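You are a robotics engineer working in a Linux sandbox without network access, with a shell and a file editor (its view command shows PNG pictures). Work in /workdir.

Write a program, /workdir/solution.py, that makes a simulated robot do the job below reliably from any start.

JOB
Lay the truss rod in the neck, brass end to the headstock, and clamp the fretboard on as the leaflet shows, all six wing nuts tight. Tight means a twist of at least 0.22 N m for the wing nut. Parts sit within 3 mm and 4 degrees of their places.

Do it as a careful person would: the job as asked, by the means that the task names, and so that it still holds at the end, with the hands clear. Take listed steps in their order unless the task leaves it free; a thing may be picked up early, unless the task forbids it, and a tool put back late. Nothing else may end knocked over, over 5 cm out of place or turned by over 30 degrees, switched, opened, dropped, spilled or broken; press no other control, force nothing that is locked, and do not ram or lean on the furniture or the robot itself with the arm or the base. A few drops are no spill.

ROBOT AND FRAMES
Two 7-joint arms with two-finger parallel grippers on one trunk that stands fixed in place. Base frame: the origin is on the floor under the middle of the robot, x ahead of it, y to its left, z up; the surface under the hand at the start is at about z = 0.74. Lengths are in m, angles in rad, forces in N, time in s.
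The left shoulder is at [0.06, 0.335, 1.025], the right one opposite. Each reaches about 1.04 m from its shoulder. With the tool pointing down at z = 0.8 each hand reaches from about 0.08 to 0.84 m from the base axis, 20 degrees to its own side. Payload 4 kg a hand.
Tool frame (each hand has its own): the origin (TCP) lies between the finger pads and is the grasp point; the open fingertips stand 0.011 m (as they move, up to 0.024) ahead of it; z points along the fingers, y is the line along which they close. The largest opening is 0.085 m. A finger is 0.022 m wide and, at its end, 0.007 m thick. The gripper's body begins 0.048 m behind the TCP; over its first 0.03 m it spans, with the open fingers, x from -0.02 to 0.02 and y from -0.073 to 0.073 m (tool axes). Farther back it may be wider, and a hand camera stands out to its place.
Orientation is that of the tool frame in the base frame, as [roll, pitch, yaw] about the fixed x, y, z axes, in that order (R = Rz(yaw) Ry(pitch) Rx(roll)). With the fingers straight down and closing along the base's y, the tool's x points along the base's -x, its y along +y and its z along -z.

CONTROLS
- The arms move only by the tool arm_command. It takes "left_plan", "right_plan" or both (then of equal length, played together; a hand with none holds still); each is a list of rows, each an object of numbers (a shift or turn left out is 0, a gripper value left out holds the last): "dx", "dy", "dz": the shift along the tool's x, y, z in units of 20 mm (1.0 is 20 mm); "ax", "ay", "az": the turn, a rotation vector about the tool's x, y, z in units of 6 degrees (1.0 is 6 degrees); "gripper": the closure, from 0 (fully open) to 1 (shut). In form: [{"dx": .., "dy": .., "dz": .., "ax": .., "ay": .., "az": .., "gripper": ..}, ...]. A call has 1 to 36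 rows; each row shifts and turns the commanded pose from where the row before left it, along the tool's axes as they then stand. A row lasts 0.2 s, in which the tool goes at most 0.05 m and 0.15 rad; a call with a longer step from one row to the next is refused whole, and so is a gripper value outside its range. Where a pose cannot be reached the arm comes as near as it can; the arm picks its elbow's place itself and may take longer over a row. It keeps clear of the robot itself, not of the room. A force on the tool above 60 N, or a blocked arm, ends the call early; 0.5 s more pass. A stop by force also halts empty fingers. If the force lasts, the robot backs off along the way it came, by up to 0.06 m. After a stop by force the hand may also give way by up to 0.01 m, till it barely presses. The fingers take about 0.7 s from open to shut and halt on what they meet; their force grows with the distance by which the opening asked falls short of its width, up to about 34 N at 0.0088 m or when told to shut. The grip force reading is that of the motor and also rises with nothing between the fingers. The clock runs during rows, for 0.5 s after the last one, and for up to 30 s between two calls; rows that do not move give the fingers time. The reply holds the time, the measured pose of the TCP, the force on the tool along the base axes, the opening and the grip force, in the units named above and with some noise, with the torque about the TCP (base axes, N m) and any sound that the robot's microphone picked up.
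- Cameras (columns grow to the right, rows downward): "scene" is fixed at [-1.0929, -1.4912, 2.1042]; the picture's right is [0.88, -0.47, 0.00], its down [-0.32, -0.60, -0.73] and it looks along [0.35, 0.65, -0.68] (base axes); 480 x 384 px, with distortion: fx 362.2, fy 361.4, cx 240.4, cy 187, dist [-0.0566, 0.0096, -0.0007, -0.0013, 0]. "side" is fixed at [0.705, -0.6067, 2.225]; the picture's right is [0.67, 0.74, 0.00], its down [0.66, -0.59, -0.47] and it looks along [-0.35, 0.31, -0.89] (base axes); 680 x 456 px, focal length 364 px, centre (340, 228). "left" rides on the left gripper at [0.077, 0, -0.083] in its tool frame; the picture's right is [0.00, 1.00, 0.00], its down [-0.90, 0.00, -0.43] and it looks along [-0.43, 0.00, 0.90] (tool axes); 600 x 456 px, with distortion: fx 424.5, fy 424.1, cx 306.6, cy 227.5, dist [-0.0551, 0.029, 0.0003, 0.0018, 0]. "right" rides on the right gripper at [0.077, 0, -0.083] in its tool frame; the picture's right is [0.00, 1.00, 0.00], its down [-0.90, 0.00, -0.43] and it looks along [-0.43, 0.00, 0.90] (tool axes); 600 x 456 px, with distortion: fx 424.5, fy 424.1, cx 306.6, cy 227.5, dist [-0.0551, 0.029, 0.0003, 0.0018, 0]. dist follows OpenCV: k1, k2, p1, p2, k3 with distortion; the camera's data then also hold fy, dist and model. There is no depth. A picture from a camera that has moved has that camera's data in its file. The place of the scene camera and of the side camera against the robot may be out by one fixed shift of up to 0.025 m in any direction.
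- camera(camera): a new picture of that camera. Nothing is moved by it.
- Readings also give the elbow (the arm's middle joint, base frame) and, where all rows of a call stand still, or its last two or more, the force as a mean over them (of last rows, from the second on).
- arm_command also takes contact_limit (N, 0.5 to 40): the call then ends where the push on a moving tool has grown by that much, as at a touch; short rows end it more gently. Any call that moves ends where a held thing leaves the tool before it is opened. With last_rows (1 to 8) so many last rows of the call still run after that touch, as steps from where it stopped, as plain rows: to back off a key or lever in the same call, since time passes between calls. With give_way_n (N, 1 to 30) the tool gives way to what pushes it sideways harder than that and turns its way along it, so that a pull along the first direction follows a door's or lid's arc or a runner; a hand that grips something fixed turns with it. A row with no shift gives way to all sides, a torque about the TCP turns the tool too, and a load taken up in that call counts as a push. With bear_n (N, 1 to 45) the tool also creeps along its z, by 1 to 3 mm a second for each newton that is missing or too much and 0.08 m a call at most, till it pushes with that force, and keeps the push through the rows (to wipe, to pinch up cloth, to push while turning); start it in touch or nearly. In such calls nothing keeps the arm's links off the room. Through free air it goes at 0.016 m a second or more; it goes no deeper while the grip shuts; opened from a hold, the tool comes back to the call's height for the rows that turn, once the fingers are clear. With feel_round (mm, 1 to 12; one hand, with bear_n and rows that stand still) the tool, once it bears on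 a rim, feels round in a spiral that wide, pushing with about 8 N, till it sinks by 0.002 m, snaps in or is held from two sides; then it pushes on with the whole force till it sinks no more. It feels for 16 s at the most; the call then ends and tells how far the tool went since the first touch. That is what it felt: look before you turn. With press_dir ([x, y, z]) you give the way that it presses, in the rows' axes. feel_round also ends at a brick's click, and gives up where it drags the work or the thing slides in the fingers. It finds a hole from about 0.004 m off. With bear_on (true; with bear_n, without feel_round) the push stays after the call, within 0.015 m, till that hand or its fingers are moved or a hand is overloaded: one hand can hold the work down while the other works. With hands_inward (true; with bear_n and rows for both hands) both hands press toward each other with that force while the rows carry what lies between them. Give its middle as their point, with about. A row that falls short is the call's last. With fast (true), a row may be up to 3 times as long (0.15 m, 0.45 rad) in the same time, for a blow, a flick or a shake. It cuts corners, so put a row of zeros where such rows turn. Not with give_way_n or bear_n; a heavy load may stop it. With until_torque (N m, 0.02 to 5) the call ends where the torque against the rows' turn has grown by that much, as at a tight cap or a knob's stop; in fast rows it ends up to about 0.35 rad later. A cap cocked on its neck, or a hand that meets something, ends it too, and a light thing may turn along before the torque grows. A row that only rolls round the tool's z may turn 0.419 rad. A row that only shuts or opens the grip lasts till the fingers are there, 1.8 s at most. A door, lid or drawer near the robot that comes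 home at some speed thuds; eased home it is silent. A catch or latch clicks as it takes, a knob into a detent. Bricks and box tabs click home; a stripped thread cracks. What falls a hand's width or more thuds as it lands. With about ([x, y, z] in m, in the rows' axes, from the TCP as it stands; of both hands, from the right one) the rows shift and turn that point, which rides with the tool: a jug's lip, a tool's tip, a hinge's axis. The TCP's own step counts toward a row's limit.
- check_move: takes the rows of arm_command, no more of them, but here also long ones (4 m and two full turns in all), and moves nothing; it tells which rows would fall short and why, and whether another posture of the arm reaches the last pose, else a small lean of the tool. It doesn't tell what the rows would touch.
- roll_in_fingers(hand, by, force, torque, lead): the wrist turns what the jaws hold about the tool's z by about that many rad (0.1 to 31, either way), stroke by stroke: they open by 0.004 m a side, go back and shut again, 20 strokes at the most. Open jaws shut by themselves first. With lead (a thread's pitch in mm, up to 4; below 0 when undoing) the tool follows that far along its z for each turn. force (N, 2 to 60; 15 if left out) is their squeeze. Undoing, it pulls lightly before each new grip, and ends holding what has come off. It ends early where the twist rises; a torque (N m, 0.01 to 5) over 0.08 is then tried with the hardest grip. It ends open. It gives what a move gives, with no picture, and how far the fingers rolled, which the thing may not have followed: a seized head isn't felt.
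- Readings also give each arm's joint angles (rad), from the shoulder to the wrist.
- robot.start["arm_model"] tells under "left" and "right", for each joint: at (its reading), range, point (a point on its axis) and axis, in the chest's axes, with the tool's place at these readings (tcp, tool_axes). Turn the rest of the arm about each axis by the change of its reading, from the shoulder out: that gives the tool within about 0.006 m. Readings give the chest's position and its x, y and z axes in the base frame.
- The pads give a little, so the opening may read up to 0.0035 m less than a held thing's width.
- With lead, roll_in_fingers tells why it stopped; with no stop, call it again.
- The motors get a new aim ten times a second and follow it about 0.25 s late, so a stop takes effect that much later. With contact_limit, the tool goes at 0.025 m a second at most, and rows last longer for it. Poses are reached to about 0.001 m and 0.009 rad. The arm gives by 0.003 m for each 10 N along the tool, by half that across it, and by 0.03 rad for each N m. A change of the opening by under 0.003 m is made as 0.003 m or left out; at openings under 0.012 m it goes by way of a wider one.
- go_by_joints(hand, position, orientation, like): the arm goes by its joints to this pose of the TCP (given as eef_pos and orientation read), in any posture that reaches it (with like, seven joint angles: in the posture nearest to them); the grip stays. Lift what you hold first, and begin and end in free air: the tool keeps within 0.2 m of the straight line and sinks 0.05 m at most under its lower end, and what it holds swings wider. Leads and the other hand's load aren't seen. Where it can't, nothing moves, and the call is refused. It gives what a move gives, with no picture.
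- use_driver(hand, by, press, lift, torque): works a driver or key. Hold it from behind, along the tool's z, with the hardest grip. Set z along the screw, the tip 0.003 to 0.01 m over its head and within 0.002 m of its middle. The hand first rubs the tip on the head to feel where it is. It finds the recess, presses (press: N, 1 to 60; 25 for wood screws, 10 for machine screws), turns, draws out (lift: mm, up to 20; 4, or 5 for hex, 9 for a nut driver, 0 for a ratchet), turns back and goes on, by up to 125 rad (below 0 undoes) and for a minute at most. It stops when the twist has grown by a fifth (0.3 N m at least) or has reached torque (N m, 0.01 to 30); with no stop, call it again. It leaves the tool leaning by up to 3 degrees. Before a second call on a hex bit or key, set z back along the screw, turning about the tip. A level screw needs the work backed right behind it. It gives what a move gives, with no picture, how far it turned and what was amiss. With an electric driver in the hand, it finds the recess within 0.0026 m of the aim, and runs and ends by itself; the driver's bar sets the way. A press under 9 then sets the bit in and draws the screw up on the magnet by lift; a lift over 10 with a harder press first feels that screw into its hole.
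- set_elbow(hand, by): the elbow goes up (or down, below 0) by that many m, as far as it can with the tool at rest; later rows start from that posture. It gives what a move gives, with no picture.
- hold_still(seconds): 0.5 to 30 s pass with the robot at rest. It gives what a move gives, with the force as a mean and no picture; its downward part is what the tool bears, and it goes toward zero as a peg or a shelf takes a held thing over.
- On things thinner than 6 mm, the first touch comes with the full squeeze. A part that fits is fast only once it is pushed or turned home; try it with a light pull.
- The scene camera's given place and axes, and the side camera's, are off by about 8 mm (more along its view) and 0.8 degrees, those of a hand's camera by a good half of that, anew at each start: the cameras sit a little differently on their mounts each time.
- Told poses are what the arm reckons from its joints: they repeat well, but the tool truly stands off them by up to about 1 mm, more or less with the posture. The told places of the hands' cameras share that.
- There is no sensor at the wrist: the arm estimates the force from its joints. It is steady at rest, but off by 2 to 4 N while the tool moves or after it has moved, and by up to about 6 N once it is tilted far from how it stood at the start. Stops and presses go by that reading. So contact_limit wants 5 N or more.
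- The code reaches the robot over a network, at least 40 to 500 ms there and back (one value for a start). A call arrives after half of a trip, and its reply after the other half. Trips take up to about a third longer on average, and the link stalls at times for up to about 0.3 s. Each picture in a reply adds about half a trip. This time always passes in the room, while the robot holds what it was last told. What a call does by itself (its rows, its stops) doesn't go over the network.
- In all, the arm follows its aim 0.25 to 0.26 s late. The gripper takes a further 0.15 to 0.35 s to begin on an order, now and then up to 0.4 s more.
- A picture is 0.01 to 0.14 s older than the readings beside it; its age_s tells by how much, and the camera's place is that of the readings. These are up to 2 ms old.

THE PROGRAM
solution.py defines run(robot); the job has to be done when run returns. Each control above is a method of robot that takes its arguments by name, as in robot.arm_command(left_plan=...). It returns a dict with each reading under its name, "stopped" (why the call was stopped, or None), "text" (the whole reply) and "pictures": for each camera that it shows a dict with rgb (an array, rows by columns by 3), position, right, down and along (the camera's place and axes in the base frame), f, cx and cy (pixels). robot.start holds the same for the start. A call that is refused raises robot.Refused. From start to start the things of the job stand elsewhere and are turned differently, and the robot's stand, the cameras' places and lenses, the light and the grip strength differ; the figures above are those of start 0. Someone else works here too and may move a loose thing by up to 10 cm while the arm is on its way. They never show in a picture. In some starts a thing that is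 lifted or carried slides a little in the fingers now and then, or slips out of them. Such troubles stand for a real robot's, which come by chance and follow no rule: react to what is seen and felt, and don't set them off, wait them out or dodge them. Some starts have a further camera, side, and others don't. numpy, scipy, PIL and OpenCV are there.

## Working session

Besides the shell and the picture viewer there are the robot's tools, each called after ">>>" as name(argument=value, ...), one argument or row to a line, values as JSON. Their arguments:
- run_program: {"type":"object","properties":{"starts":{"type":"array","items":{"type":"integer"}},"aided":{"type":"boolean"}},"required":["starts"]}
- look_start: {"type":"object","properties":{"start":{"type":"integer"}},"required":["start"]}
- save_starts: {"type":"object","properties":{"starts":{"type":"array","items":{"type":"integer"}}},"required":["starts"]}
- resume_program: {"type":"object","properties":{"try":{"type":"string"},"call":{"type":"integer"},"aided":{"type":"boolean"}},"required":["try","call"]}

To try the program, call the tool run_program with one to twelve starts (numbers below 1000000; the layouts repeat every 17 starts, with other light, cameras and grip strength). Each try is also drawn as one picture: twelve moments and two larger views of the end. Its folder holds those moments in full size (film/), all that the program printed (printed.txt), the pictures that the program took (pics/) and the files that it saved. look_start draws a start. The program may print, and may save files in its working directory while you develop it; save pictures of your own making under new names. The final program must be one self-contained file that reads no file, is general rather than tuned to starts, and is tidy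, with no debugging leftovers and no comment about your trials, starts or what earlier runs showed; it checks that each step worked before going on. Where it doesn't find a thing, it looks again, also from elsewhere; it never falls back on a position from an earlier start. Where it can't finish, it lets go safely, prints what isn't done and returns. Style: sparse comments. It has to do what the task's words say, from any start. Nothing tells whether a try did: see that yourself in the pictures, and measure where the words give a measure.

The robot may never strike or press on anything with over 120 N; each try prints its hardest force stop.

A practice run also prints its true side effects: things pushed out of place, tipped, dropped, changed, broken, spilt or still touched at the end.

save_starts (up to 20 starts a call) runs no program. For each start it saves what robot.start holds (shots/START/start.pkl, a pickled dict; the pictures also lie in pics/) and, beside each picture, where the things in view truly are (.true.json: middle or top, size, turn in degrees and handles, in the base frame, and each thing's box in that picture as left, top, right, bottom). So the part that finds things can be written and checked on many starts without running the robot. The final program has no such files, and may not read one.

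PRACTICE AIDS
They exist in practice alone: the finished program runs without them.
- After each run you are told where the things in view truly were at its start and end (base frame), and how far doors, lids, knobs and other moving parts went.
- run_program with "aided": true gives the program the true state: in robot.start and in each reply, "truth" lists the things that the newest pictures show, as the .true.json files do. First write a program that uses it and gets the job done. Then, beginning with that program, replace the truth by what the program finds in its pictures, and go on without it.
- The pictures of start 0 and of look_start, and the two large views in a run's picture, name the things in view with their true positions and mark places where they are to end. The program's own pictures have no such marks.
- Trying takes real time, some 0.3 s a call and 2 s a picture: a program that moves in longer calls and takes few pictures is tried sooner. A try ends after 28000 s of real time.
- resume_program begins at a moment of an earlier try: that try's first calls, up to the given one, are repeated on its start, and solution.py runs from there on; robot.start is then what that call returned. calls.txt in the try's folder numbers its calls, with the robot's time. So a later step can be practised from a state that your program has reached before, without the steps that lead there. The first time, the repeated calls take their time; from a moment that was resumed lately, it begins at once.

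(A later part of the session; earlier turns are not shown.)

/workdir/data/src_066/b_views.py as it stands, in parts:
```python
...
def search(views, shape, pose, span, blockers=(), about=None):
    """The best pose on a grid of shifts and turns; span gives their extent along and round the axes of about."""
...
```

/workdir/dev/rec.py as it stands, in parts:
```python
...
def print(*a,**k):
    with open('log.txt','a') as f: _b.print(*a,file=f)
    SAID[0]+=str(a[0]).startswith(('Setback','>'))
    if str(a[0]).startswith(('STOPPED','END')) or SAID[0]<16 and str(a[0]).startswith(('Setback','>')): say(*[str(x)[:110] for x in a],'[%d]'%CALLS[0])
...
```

```bash
cd /workdir && cat src/g_handle.py
```

```text
# ---------------------------------------------------------------- taking and setting down

Grip = namedtuple("Grip", "cost pinch pose in_hand opening")
Plan = namedtuple("Plan", "cost arm grip hover goal")
HOVER = 45.0


def lined_up(in_hand, pinch):
    """How a thing lies in the hand once the jaws have centred it and turned it into line."""
    axis = in_hand[:3, :3] @ pinch.axis
    axes = swing(axis, Y * np.sign(axis[1])) @ in_hand[:3, :3]
    return frame(carry(in_hand, pinch.point) * (1, 0, 1) - axes @ pinch.point, axes)


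def grips(thing, pinches, level):
    """Ways to take a thing. With a skew or a roll the jaws turn it into line as they close."""
    part = thing.part
    for pinch in pinches:
        point, axis = carry(thing.pose, pinch.point), thing.pose[:3, :3] @ pinch.axis
        lying = point[2] - level < pinch.depths[0] + 3 if part is NUT else abs(thing.pose[2, 2]) < 0.8
        if abs(axis[2]) > pinch.slope or pinch.grazes and not lying:
            continue
        bite, lift = (1.5, 2.5) if pinch.grazes and part is PIN else (2.2, 0)
        holds = list(itertools.product(enumerate(pinch.depths), both_ways(pinch.skews), pinch.shifts))
        for flip, lean, roll in itertools.product((1, -1), part.leans, part.rolls):
            y = flip * unit(axis * (1, 1, 0))
            axes = rot(np.cross(y, Z) * roll) @ rot(y * lean) @ np.c_[np.cross(Z, y), y, -Z]
            for (rank, depth), skew, shift in holds:
                # The more the fingers lean and the less deep they go, the nearer to their lower corner they hold.
                spare = max(depth - bite / np.cos(lean), 0) / max(abs(axes[2, 0]), 1e-6)
                inset = 0 if pinch.grazes and part is NUT else min(11 * (1 - abs(lean) / (65 * DEG)), spare)
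                pad = np.array([np.copysign(11 - inset, -axes[2, 0]), 0, fingertip(pinch.width)])
                place = point - axes @ pad - Z * (depth - abs(axes[2, 0]) * inset) + np.cross(Z, y) * shift
                touches = (point + np.outer((1, -1), axis) * pinch.width / 2 - place) @ axes
                if max(np.abs(touches[:, 0]).max() - 11, touches[:, 2].max() - pad[2]) > 0.2 - bite:
                    continue
                place = place + Z * lift
                turned = frame(point, rot(Z * skew)) @ frame(place - point, axes)
                cost = pinch.cost + np.abs([rank, lean, skew, roll, axis[2], shift]) @ (0.4, 1, 3, 4, 2, 0.125)
                opening = (pinch.width + 22 * abs(np.sin(skew))) / np.cos(skew) + part.spare
                in_hand = lined_up(inv(frame(place, axes)) @ thing.pose, pinch)
                yield Grip(cost, pinch, turned, in_hand, min(opening, OPEN))


def rough_pinches(nut):
    """Wherever level jaws would close on a nut from two opposite sides, however it lies."""
    cloud = carry(nut.pose, NUT_POINTS)
    floor, pinches = cloud[:, 2].min(), []
    cloud = cloud[cloud[:, 2] > floor + 3]
    for yaw in range(0, 180, 12):
        axis = rot(Z * yaw * DEG) @ X
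        along = cloud @ axis
        pairs = itertools.product(cloud[along < along.min() + 1], cloud[along > along.max() - 1])
        a, b = min(pairs, key=lambda p: norm(np.cross(p[1] - p[0], axis)) - 2 * min(p[0][2], p[1][2], floor + 8))
        askew, point = norm(np.cross(b - a, axis)), np.r_[(a + b)[:2] / 2, min(a[2], b[2])]
        depths = {min(depth, point[2] - floor - 1.3) for depth in (7, 4.5, 3)}
        if askew < 14 and max(depths) > 3.2:
            pinches.append(Pinch(carry(inv(nut.pose), point), axis @ nut.pose[:3, :3], np.ptp(along),
                                 sorted(depths, reverse=True), 0.3 + askew / 15, play=np.ptp(along) - 8,
                                 shifts=(0, -7, 7) if askew < 5 else (0,)))
    return pinches


def tilt_of(pose):
    return angle_between(pose[:3, 2], Z)


class Handler(Cell):
    """Takes things, carries them and sets them down."""

    def __init__(self, robot):
        super().__init__(robot)
        self.board_shift, self.missed = np.zeros(3), []

    def misses(self, pose):
        """How often a grip like this one has failed."""
        return sum(np.abs((pose - other) * (20, 20, 20, 1)).max() < 7 for other in self.missed)

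    def plan(self, thing, goals, pinches=None, arms=None, lean=63 * DEG, start=None):
        """The easiest grip that takes a thing from where it lies, or from start, to one of the goals."""
        others, thing = self.boxes([thing]), thing if start is None else Thing(thing.part, start)
        around, with_it = Obstacles(others), Obstacles(others + thing.boxes)
        options = [(grip.cost + arm.strain(grip.pose) + 2 * self.misses(grip.pose), arm, grip)
                   for grip in grips(thing, pinches or thing.part.pinches, self.level)
                   if any(angle_between(goal[:3, :3] @ grip.in_hand[2, :3], -Z) < lean for goal in goals[:2])
                   for arm in arms or self.arms if arm.reaches(grip.pose)]
        plans = []
        for cost, arm, grip in sorted(options, key=lambda option: option[0]):
            if len(plans) > 10 or plans and cost > min(plan.cost for plan in plans):
                break
            wide, shut = hand_clouds(round(grip.opening)), hand_clouds(round(grip.pinch.width))
            if around.gap(shut, grip.pose, 1) < 0.9 or with_it.gap(wide, grip.pose, 1) < 0.9:
                continue
            ways = [way for way in (-grip.pose[:3, 2] * HOVER, Z * HOVER) if arm.reaches(shifted(grip.pose, way), 0.6)
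                    and all(with_it.gap(wide, shifted(grip.pose, way * k / 8), 2) > min(0.9 * k, 1.9)
                            for k in range(1, 9))]
            ends = [(arm.strain(tool) + lean_of(tool) + 0.1 * norm(goal[:3, 3] - goals[0][:3, 3]) / 100, tool, goal)
                    for goal in goals for tool in [goal @ inv(grip.in_hand)]
                    if ways and lean_of(tool) < lean and arm.reaches(tool) and arm.reaches(shifted(tool, Z * HOVER))]
            for more, tool, goal in sorted(ends, key=lambda end: end[0])[:12]:
                if around.gap(hand_clouds(round(grip.pinch.width + 7)), tool, 1) > 0.9:
                    tight = sum(6 - around.gap(wide, shifted(pose, Z * 5), 6) for pose in (grip.pose, tool))
                    plans.append(Plan(cost + more + 0.15 * tight, arm, grip, shifted(grip.pose, ways[0]), goal))
                    break
        return min(plans, key=lambda plan: plan.cost, default=None)

    def cover(self, *things):
        """What may hide some of these things."""
        return [box.grown(-1.5) for box in self.boxes(things)[1:]]

    def floors(self, thing):
        """The heights on which a small thing may rest."""
        margin = PIN_RANGE if thing.part is PIN else 15
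        tops = [box.corners()[:, 2].max() for box in self.boxes([thing]) if above(box.grown(margin), thing.middle)]
        return np.unique(np.round([top for top in tops if top < self.level + 95], 1))

    def fit_small(self, views, thing, near):
        if thing.part is NUT:
            return fit_nut(views, Thing(NUT, near).middle, self.floors(thing), self.leaflet)
        return fit_pin(views, near, self.floors(thing), self.other_brass(), self.cover(*self.loose(PIN)))

    def locate(self, thing):
        """Look at a thing from near by. Returns whether it is there."""
        part, point, cover = thing.part, thing.middle, self.cover(thing)
        arm, distance, skip = self.nearest(point), 400 if part.long else 180, [thing, *self.loose(BOARD)]
        slants = (0, 0.6) if thing.vague or part is NUT else (0.55, 0.55) if part is PIN else (0.1,)
        views = self.inspect(arm, point, distance, slants, skip)
        if not views:
            return False
        if part in (NUT, PIN):
            pose, share = self.fit_small(views, thing, thing.pose)
            if 0 < share < 0.65:
                views = self.inspect(arm, Thing(part, pose).middle, distance, (0.5,), skip, seen=views)
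                pose, share = self.fit_small(views, thing, pose)
        else:
            pose, share = fit_flat(views, part, thing.pose, 6, 6, 2 * DEG, cover)
            if share < max(part.proof + 0.1, 0.65):
                views = self.inspect(arm, point, distance, (0.7,), skip, seen=views)
                askew = best(fit_askew(views, part, way, cover) for way in either_way(thing.pose))
                pose, share = best([askew, (pose, share)], 0.2)
        middle, doubt = Thing(part, pose).middle, PIN_RANGE if part is PIN else 22
        twins = [other for other in self.loose(part)
                 if other is not thing and norm(other.middle - middle) < (doubt if other.vague else 6)]
        if share < part.proof - 0.05 or part is not PIN and not all(other.vague for other in twins):
            return False
        thing.pose, thing.vague = pose, False
        self.things = [other for other in self.things if other not in twins]
        return True

    def find(self, thing):
        if not self.locate(thing):
            raise Trouble(f"the {thing.part.name} is not where it was")

    def take(self, thing, plan):
        arm, grip, part = plan.arm, plan.grip, thing.part
        self.clear_for(arm)
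        self.missed.append(grip.pose)
        self.travel(arm, plan.hover, opening=grip.opening)
        views, cover, middle = [arm.look()], self.cover(thing), frame(thing.middle)
        starts = thing.pose, search(views, part.edges, thing.pose, (4, 4, 0, 0, 0, 0), cover, middle)
        fits = [refine(views, part.edges, start, (1, 1, 0.3, 0, 0, 0.02), cover, (6, 3, 2), middle) for start in starts]
        pose, share = best(fits, 0.15)
        if share < 0.35:
            raise Trouble(f"the {part.name} has moved")
        target, thing.pose = pose @ inv(thing.pose) @ grip.pose, pose
        near = shifted(target, (plan.hover - grip.pose)[:3, 3] * 0.2)
        if arm.play(arm.route([near], step=15) + arm.line(near, target, step=4), contact_limit=14):
            arm.move(plan.hover)
            raise Trouble(f"the fingers met something on their way to the {part.name}")
        if grip.pinch.grazes:
            arm.feel(-Z * 6, step=0.5)
        arm.jaws(0)
        if not grip.pinch.width - grip.pinch.play < arm.opening < grip.pinch.width + 4:
            width = arm.opening
            arm.jaws(grip.opening)
            arm.move(plan.hover)
            raise Trouble(f"the jaws closed to {width:.0f} mm on the {part.name}")
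        self.missed.pop()
        thing.taken = True
        arm.load, arm.in_hand = thing, lined_up(inv(arm.tool) @ target @ grip.in_hand, grip.pinch)
        arm.origin = arm.tool @ arm.in_hand
        arm.move(shifted(arm.aim, Z * HOVER), step=15)

    def fit_load(self, arm, views):
        """A load may have slid or tipped between the pads, or not have come quite into line with them."""
        thing, part = arm.load, arm.load.part
        hidden = arm.boxes[:2] + [box.placed(self.jig) for box in STUD_BOXES]
        pads, turn = arm.tool @ frame(Z * (fingertip(arm.opening) - 4)), min(14 / norm(part.cloud).max(), 0.4)
        starts = thing.pose, search(views, part.edges, thing.pose, (9, 0, 9, 0, turn, 0), hidden, pads)
        spread = 2, 0.3, 2, 0.003, turn / 2, 0.004
        in_line = best((refine(views, part.edges, start, spread, hidden, about=pads) for start in starts), 0.05)
        if part is not BAR:
            return in_line
        level = frame(pads[:3, 3], thing.pose[:3, :3])
        start = search(views, part.edges, thing.pose, (4, 2, 0, 0, 0, 0.1), hidden, level)
        return best([in_line, refine(views, part.edges, start, (2, 1, 2, 0.03, 0.1, 0.05), hidden, about=level)], 0.12)

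    def measure(self, arm, closely=False):
        """Returns how far a load has slid in the hand. The other hand looks as well if it has, or if it is long."""
        thing, part, other = arm.load, arm.load.part, self.arms[arm is self.left]
        views = [arm.look()]
        if part.long:
            end = carry(thing.pose, X * 190 * np.sign(-arm.side * thing.pose[1, 0]))
            views += self.inspect(other, end, 170, (0.75, 0), [thing])
        else:
            pose, share = self.fit_load(arm, views)
            if share > 0.45 and part.apart(pose, thing.pose) < 2.2 and not closely:
                return 0
            views += self.inspect(other, thing.middle, 200, (0.9,), [thing], arm.tool[:3, 0])
        pose, share = self.fit_load(arm, views)
        if share < 0.35:
            raise Trouble(f"the {part.name} is not seen in the hand")
        slid = part.apart(pose, thing.pose)
        thing.pose, arm.in_hand = pose, inv(arm.tool) @ pose
        return slid

    def lower(self, arm, goal, entry):
        """Lower a load over pins or into a hole that it meets at the height entry. Returns whether it went down."""
        part, tool = arm.load.part, goal @ inv(arm.in_hand)
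        floor = carry(goal, part.cloud)[:, 2].min() + entry * (part is PIN)
        short = max(0, floor + 1 - carry(tool, hand_clouds(round(arm.opening))[0])[:, 2].min())
        arm.move(shifted(tool, Z * (entry + 3)), step=5)
        if part.long:
            arm.square_up(shifted(tool, Z * (entry + 3)))
        arm.slide([-Z * 2, -Z * 4, *(rot(Z * 1.25 * k) @ X * 0.9 - Z * (4 + 0.25 * k) for k in range(10)), -Z * 6.5])
        arm.feel(-Z * max(entry - 2.5 - short, 1), 8)
        for width in (2, 4):
            if arm.tool[2, 3] - tool[2, 3] > short + 0.25 * entry:
                arm.feel_round(width)
        if arm.tool[2, 3] - tool[2, 3] > short + 0.25 * entry:
            return False
        # A long part that rests on one pin tips in the fingers with hardly any force.
        return not part.long or part.apart(self.fit_load(arm, [arm.look()])[0], goal) < entry - 2

    def let_go(self, arm):
        arm.jaws(min(arm.opening + 9, OPEN))
        arm.load = None
        arm.move(shifted(arm.aim, Z * HOVER), step=20)

    def set_down(self, arm, goal):
        tool = goal @ inv(arm.in_hand)
        self.clear_for(arm)
        self.travel(arm, shifted(tool, Z * 30))
        if arm.load.part is PIN and abs(goal[2, 2]) > 0.9:
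            self.lower(arm, goal, 11)
        else:
            arm.move(shifted(tool, Z * 12), step=12)
            arm.feel(-Z * 16)
        self.let_go(arm)

    def resting(self, thing, lie=np.eye(4), count=3):
        """Poses of a thing, lying that way, at the clearest places on the bench between the robot and the jig."""
        around = Obstacles(self.boxes([thing])[1:])
        spots = np.array([(self.jig[0, 3] - x, y, self.level)
                          for x in range(120, 221, 20) for y in range(-300, 301, 25)])
        gaps = around.distances(spots + Z * 5).min(0)
        cost = np.abs(spots[:, 1]) / 150 + np.abs(spots[:, 0] - 390) / 150 + 3 * np.maximum(1 - gaps / 90, 0)
        chosen = []
        for spot in spots[np.argsort(cost)]:
            if all(norm(spot - other) > 70 for other in chosen):
                chosen.append(spot)
        lie = shifted(lie, Z * (1.5 - carry(lie, thing.part.cloud)[:, 2].min()))
        poses = [flat(*spot, yaw * DEG) @ lie for spot in chosen[:count] for yaw in range(0, 360, 30)]
        return [pose for pose in poses if around.gap([thing.part.cloud], pose) > 6]

    def plan_aside(self, thing):
        """Plan to set a thing down in front of the jig. A nut is stood up, or laid so that this can be done next."""
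        if thing.part is PIN:
            return self.plan(thing, self.resting(thing, PIN_LYING))
        upright = self.resting(thing)
        plan = self.plan(thing, upright)
        if plan or thing.part is not NUT:
            return plan
        lying = self.resting(thing, frame(Y * 10, rot(X * np.pi / 2)), 2)
        rolled = flat(0, 0, 0, 20 * DEG)
        later = [(plan.cost, k) for k, pose in enumerate(lying)
                 for plan in [self.plan(thing, upright, BY_TIPS[1:], start=shifted(pose, -Z * 1.5) @ rolled)] if plan]
        turned = frame(Z * 10, rot(Z * np.pi)) @ frame(-Z * 10)
        # One that stands on its wings is set down aslant, so that it comes to lie.
        as_it_is = frame(axes=thing.pose[:3, :3] @ rot(X * 30 * DEG * (tilt_of(thing.pose) > 160 * DEG)))
        choices = [[lying[k], lying[k] @ turned] for _, k in sorted(later)[:4]] + [self.resting(thing, as_it_is)]
        pinches = NUT.pinches + rough_pinches(thing)
        return next(filter(None, (self.plan(thing, goals, pinches) for goals in choices)), None)

    def riders(self, thing):
        """A thing and what stands on it."""
        return [other for other in self.things
                if other is thing or thing.part is BOARD and above(thing.boxes[0], other.middle)]

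    def push_ways(self, thing, lengths, sake=None):
        """Shifts that would bring a thing to a clearer and nearer place, or give another one room, the best first."""
        others, cloud = self.boxes(self.riders(thing)), [carry(thing.pose, thing.part.cloud) + Z * 2]
        around, walls = Obstacles(others), Obstacles(thing.boxes if sake else others[1:])
        room = min(around.gap(cloud, frame()), 0)

        def worth(way):
            place = sake.middle - way if sake else thing.middle + way
            return min(walls.distances(place[None]).min(), 70) - max(place[0] - 740, 0) / 2

        ways = [rot(Z * yaw * DEG) @ X * far for yaw in range(0, 360, 15) for far in lengths]
        ways = [way for way in ways if all(around.gap(cloud, frame(way * k / 4)) > room - k for k in range(1, 5))]
        return sorted((way for way in ways if worth(way) > worth(0 * X) + (12 if sake else 3)), key=worth, reverse=True)

    def plan_push(self, thing):
        """The poses between which shut fingers push a small thing clear, or None."""
        others, middle, hand = self.boxes([thing]), thing.middle, hand_clouds(0)
        around, with_it, fingers = Obstacles(others), Obstacles(others + thing.boxes), Obstacles(finger_boxes(0)[:4])
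        arm, cloud, stances = self.nearest(middle), carry(thing.pose, thing.part.cloud), []
        for lean, aside in [(0, 0), *itertools.product((20, 35, 50), (0, -30, 30, -50, 50))]:
            for twist in range(-120, 121, 30):
                axes = hand_axes(arm.bearing(middle) + twist * DEG, lean * DEG, arm.bearing(middle) + aside * DEG)
                tips = hand[0] @ axes.T
                if arm.reaches(frame(middle - axes[:, 2] * fingertip(0), axes), 0.5):
                    stances.append((axes, tips[tips[:, 2] < tips[:, 2].min() + 10]))
        ways = self.push_ways(thing, (20, 45)) + self.push_ways(thing, (80,))
        for beside, way, (axes, tips), rise in itertools.product((0, -7, 7, -13, 13), ways, stances, (2, 7, 11)):
            along = unit(way)
            behind = np.max((middle - cloud) @ along) + np.max((tips - tips.mean(0)) @ along)
            place = np.r_[(middle - tips.mean(0))[:2], cloud[:, 2].min() + rise - tips[:, 2].min()]
            start = frame(place + np.cross(Z, along) * beside - along * (behind + 4), axes)
            end = shifted(start, way + along * 9)
            swept = (carry(inv(start), cloud - along * far) for far in (10, 16, 22))
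            if (min(fingers.distances(points).min() for points in swept) < -2.4
                    and all(with_it.gap(hand, shifted(start, Z * HOVER * k / 6), 2) > 1.2 for k in range(7))
                    and all(arm.reaches(shifted(pose, Z * z)) for pose in (start, end) for z in (0, HOVER))
                    and all(around.gap(hand, pose, 2) > 1.2 for pose in arm.line(start, end, 8))
                    and around.gap(hand, shifted(end, Z * 20), 2) > 1.2):
                return start, end
        return None

    def push_clear(self, thing):
        """Returns whether there was a way to push a small thing out of a tight spot."""
        arm, poses = self.nearest(thing.middle), self.plan_push(thing)
        if poses:
            start, end = poses
            self.clear_for(arm)
            self.travel(arm, shifted(start, Z * HOVER), opening=0)
            if not arm.play(arm.route([start], step=5), contact_limit=8):
                arm.play(arm.route([end], step=4), contact_limit=8)
            arm.move(shifted(arm.aim, unit((start - end)[:3, 3]) * 3), shifted(arm.aim, Z * HOVER), step=15)
            thing.pose, thing.vague = shifted(thing.pose, (end - start)[:3, 3] * 0.7), True
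        return bool(poses)

    def drag(self, thing, sake=None):
        """Returns whether there was a way to drag a flat thing a little aside, with shut fingers bearing on it."""
        arm, hand, around = self.nearest(thing.middle), hand_clouds(0), Obstacles(self.boxes([thing]))
        with_it, stays = Obstacles(self.boxes()), thing.part is BOARD
        ways = [way for way in self.push_ways(thing, (20,), sake) if norm(self.board_shift + way) * stays < 42]
        for way, x, yaw in itertools.product(ways, (0, -28, 28), range(0, 360, 30)):
            start = frame(carry(thing.pose, X * x) + Z * fingertip(0), hand_axes(yaw * DEG))
            poses = [shifted(start, way * k / 4 + Z * z) for k in range(5) for z in (0, HOVER)]
            if (with_it.gap(hand, shifted(start, Z * 5)) > 3
                    and all(arm.reaches(pose) and around.gap(hand, pose) > 2 for pose in poses)):
                self.clear_for(arm)
                self.travel(arm, shifted(start, Z * HOVER), opening=0)
                arm.move(shifted(start, Z * 8), step=12)
                arm.feel(-Z * 14)
                arm.slide([way * k / 8 for k in range(1, 9)], bear_n=8)
                arm.move(shifted(arm.aim, Z * HOVER), step=15)
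                self.board_shift = self.board_shift + way * stays
                for other in self.riders(thing):
                    other.pose = shifted(other.pose, way * 0.9)
                self.locate(thing)
                return True
        return False

    def neighbours(self, thing, within):
        """The loose things near a thing, the nearest first."""
        cloud = carry(thing.pose, thing.part.cloud)
        gaps = {other: Obstacles(other.boxes).distances(cloud).min() for other in self.things
                if other.part is not PIN and not other.fitted and thing not in self.riders(other)}
        return sorted((other for other in gaps if gaps[other] < within), key=gaps.get)

    def make_room(self, thing):
        """Returns whether a thing that is hemmed in, or a neighbour of it, could be moved."""
        small = [other for other in self.neighbours(thing, 25) if other.part in (NUT, BAR)]
        if any(self.set_aside(other, other is not thing) for other in [thing, *small]):
            return True
        if thing.part not in (NUT, PIN):
            return self.drag(thing)
        large = [other for other in self.neighbours(thing, 18) if other.part in (BOARD, CAUL)]
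        return any(self.drag(other, thing) for other in large) or self.push_clear(thing)

    def prepare(self, thing, make_plan):
        """Make a plan to take a thing. If there is none, it is set down in a better place, or its neighbours are."""
        for _ in range(7):
            self.find(thing)
            for other in self.neighbours(thing, 25):
                if other.vague and other in self.things and not self.locate(other):
                    self.things.remove(other)
            on_top = [other for other in self.neighbours(thing, 2)
                      if other.middle[2] > thing.middle[2] + 8 and thing.part is not PIN]
            plan = None if on_top else make_plan()
            if plan:
                return plan
            uncovered = any(self.set_aside(other, True) for other in on_top if other.part is not BOARD)
            if not (uncovered or self.make_room(thing)):
                break
        raise Trouble(f"the {thing.part.name} can't be taken where it lies")

    def set_aside(self, thing, look):
        if look:
            self.find(thing)
        plan = self.plan_aside(thing)
        if plan:
            self.take(thing, plan)
            self.set_down(plan.arm, plan.goal)
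        return bool(plan)

    def put_back(self, arm):
        """Set a load down where it was taken. Should that fail, the next try is made in front of the jig."""
        place = arm.origin
        others = self.resting(arm.load, frame(axes=place[:3, :3]))
        arm.origin = min(others, key=lambda pose: arm.strain(pose @ inv(arm.in_hand)), default=place)
        self.set_down(arm, place)

    def unload(self, arm):
        """Put back what a hand holds, unless that is stuck, and take the hand up and away from it."""
        low = arm.tool[2, 3] < self.level + 180
        if arm.load:
            arm.jaws(0)
        if arm.load and arm.opening > 2 and (not low or arm.feel(Z * 20, 15, 2) > 10):
            self.put_back(arm)
        elif low:
            self.let_go(arm)
        arm.load = None
```

```bash
cd /workdir && grep -h "seated" runs/066_start*/log.txt | awk '{print $3,$4, $0}' | python3 -c "
import sys,re,collections
d=collections.defaultdict(list)
for l in sys.stdin:
    m=re.search(r'seated (.*?) (True|False) share ([\d.]+) off ([\d.]+)',l)
    d[m[1]].append((m[2],float(m[3]),float(m[4])))
for k,v in d.items(): print(k,len(v),'false',sum(a=='False' for a,_,_ in v),'min share',min(b for _,b,_ in v),'max off',max(c for _,_,c in v))
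"; grep -c "lowered False" runs/066_start*/log.txt | grep -v ":0"; grep -H "unwound\|> push\|> drag\|> review" runs/066_start*/log.txt | cut -c1-200; grep -h -B6 -A3 "not where it was" runs/066_start83/log.txt | cut -c1-220
```

```text
truss rod 12 false 0 min share 0.77 max off 1.1
pin 24 false 0 min share 0.5 max off 1.9
fretboard 12 false 0 min share 0.92 max off 1.9
caul 12 false 0 min share 0.97 max off 2.2
clamp bar 37 false 1 min share 0.0 max off 1.9
runs/066_start79/log.txt:1
runs/066_start81/log.txt:1
runs/066_start83/log.txt:1
runs/066_start85/log.txt:1
runs/066_start79/log.txt:   [543] unwound left [ 0.2   0.89 -0.75  1.49 -2.6  -1.14  2.35] -> [-0.05  0.15 -0.04  1.89 -0.04  0.26  0.05] at [ 633.  335. 1090.]
runs/066_start79/log.txt:   [685] unwound left [ 0.35  0.91 -0.79  1.5  -2.52 -1.17  2.65] -> [-0.03  0.15 -0.01  1.9  -0.06  0.25  0.07] at [ 633.  335. 1090.]
runs/066_start80/log.txt:   [3] unwound right [ 2.09 -0.67  1.36  1.63  0.66  1.66  2.41] -> [-0.03  0.15 -0.01  1.9  -0.05  0.25  0.05] at [ 633. -335. 1090.]
runs/066_start80/log.txt:   [332] unwound right [ 0.84  0.99  0.37  2.01 -2.08  1.22  2.8 ] -> [-0.03  0.15 -0.01  1.89 -0.07  0.26  0.08] at [ 633. -335. 1090.]
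runs/066_start80/log.txt:   [400] unwound right [ 0.62  0.95  0.06  2.   -2.05  0.99  2.92] -> [-0.01  0.15  0.01  1.89 -0.05  0.26  0.07] at [ 633. -335. 1090.]
runs/066_start80/log.txt:   [693] unwound left [ 0.28  0.72  1.5   1.64 -0.73  1.47  0.79] -> [-0.02  0.15  0.01  1.9  -0.07  0.26  0.08] at [ 633.  335. 1089.]
runs/066_start80/log.txt:   [740] unwound right [-0.07  1.08  1.17  2.26 -2.1   1.64  2.43] -> [ 0.01  0.15  0.03  1.9  -0.04  0.26  0.05] at [ 632. -335. 1090.]
runs/066_start81/log.txt:   [401] unwound left [-0.44  1.62 -1.33  2.12  2.06  0.37 -0.36] -> [-0.04  0.15 -0.03  1.89 -0.02  0.26  0.03] at [ 633.  335. 1090.]
runs/066_start82/log.txt:   [426] unwound left [ 0.35  0.91 -0.79  1.48 -2.52 -1.18  2.66] -> [ 0.02  0.15  0.04  1.89 -0.07  0.26  0.08] at [ 633.  335. 1090.]
runs/066_start83/log.txt:   [532] unwound left [ 0.34  0.92 -0.81  1.48 -2.51 -1.19  2.64] -> [-0.    0.15  0.02  1.89 -0.07  0.26  0.09] at [ 633.  335. 1090.]
runs/066_start84/log.txt:   [439] unwound left [ 1.07  0.51  0.39  2.32 -2.09  0.22  2.07] -> [ 0.02  0.15  0.04  1.9  -0.07  0.26  0.07] at [ 633.  335. 1091.]
runs/066_start85/log.txt:   [343] unwound right [ 0.34  0.91 -0.81  1.5  -2.51 -1.18  2.64] -> [-0.    0.15  0.02  1.89 -0.08  0.26  0.1 ] at [ 634. -335. 1090.]
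runs/066_start86/log.txt:   [288] unwound left [-0.24  0.36  0.45  1.63 -0.17  1.19  0.22] -> [-0.05  0.15 -0.04  1.9  -0.01  0.26  0.02] at [ 633.  336. 1090.]
runs/066_start86/log.txt:   [539] unwound right [ 0.34  0.92 -0.81  1.49 -2.51 -1.19  2.65] -> [-0.01  0.15  0.01  1.9  -0.05  0.25  0.06] at [ 633. -335. 1090.]
runs/066_start88/log.txt:   [311] unwound left [ 0.28  0.87 -0.14  2.13  1.29 -0.8  -0.12] -> [-0.09  0.15 -0.08  1.89  0.03  0.26 -0.01] at [ 633.  335. 1090.]
     got width 38.9
  [690] take wing nut [396.96  -1.68 739.83] yaw -1.2 tilt 0.0 left: width 17 open 29 lean 0 twist 2.4 stretch 479 cost 0.8 -> goal tilt 0 lean 0 twist 0.1
     got width 16.6
   [702] in hand, 1 views: share 0.89 slid 1.2 [-0.6 -0.4  0.3 -0.   1.2  0. ]
## step 13 run_down call 730 t=1800
   [739] locate wing nut False share 0.02 at [612. 689. 751.] moved 0.0
Setback: the wing nut is not where it was.
   [767] stock boar(557,-370,745) nut(398,-434,751) nut(607,727,751) nut(607,686,751)
   [778] locate wing nut False share 0.00 at [607. 727. 751.] moved 0.0
Setback: the wing nut is not where it was.
   [794] stock boar(558,-370,746) nut(399,-433,751) nut(613,689,751)
  [800] take wing nut [ 398.54 -443.16  748.45] yaw 12.7 tilt 90.0 left: width 39 open 51 lean 54 twist 0.3 stretch 585 cost 2.3 -> goal tilt 0 lean 36 twist 0.6
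     got width 38.9
```

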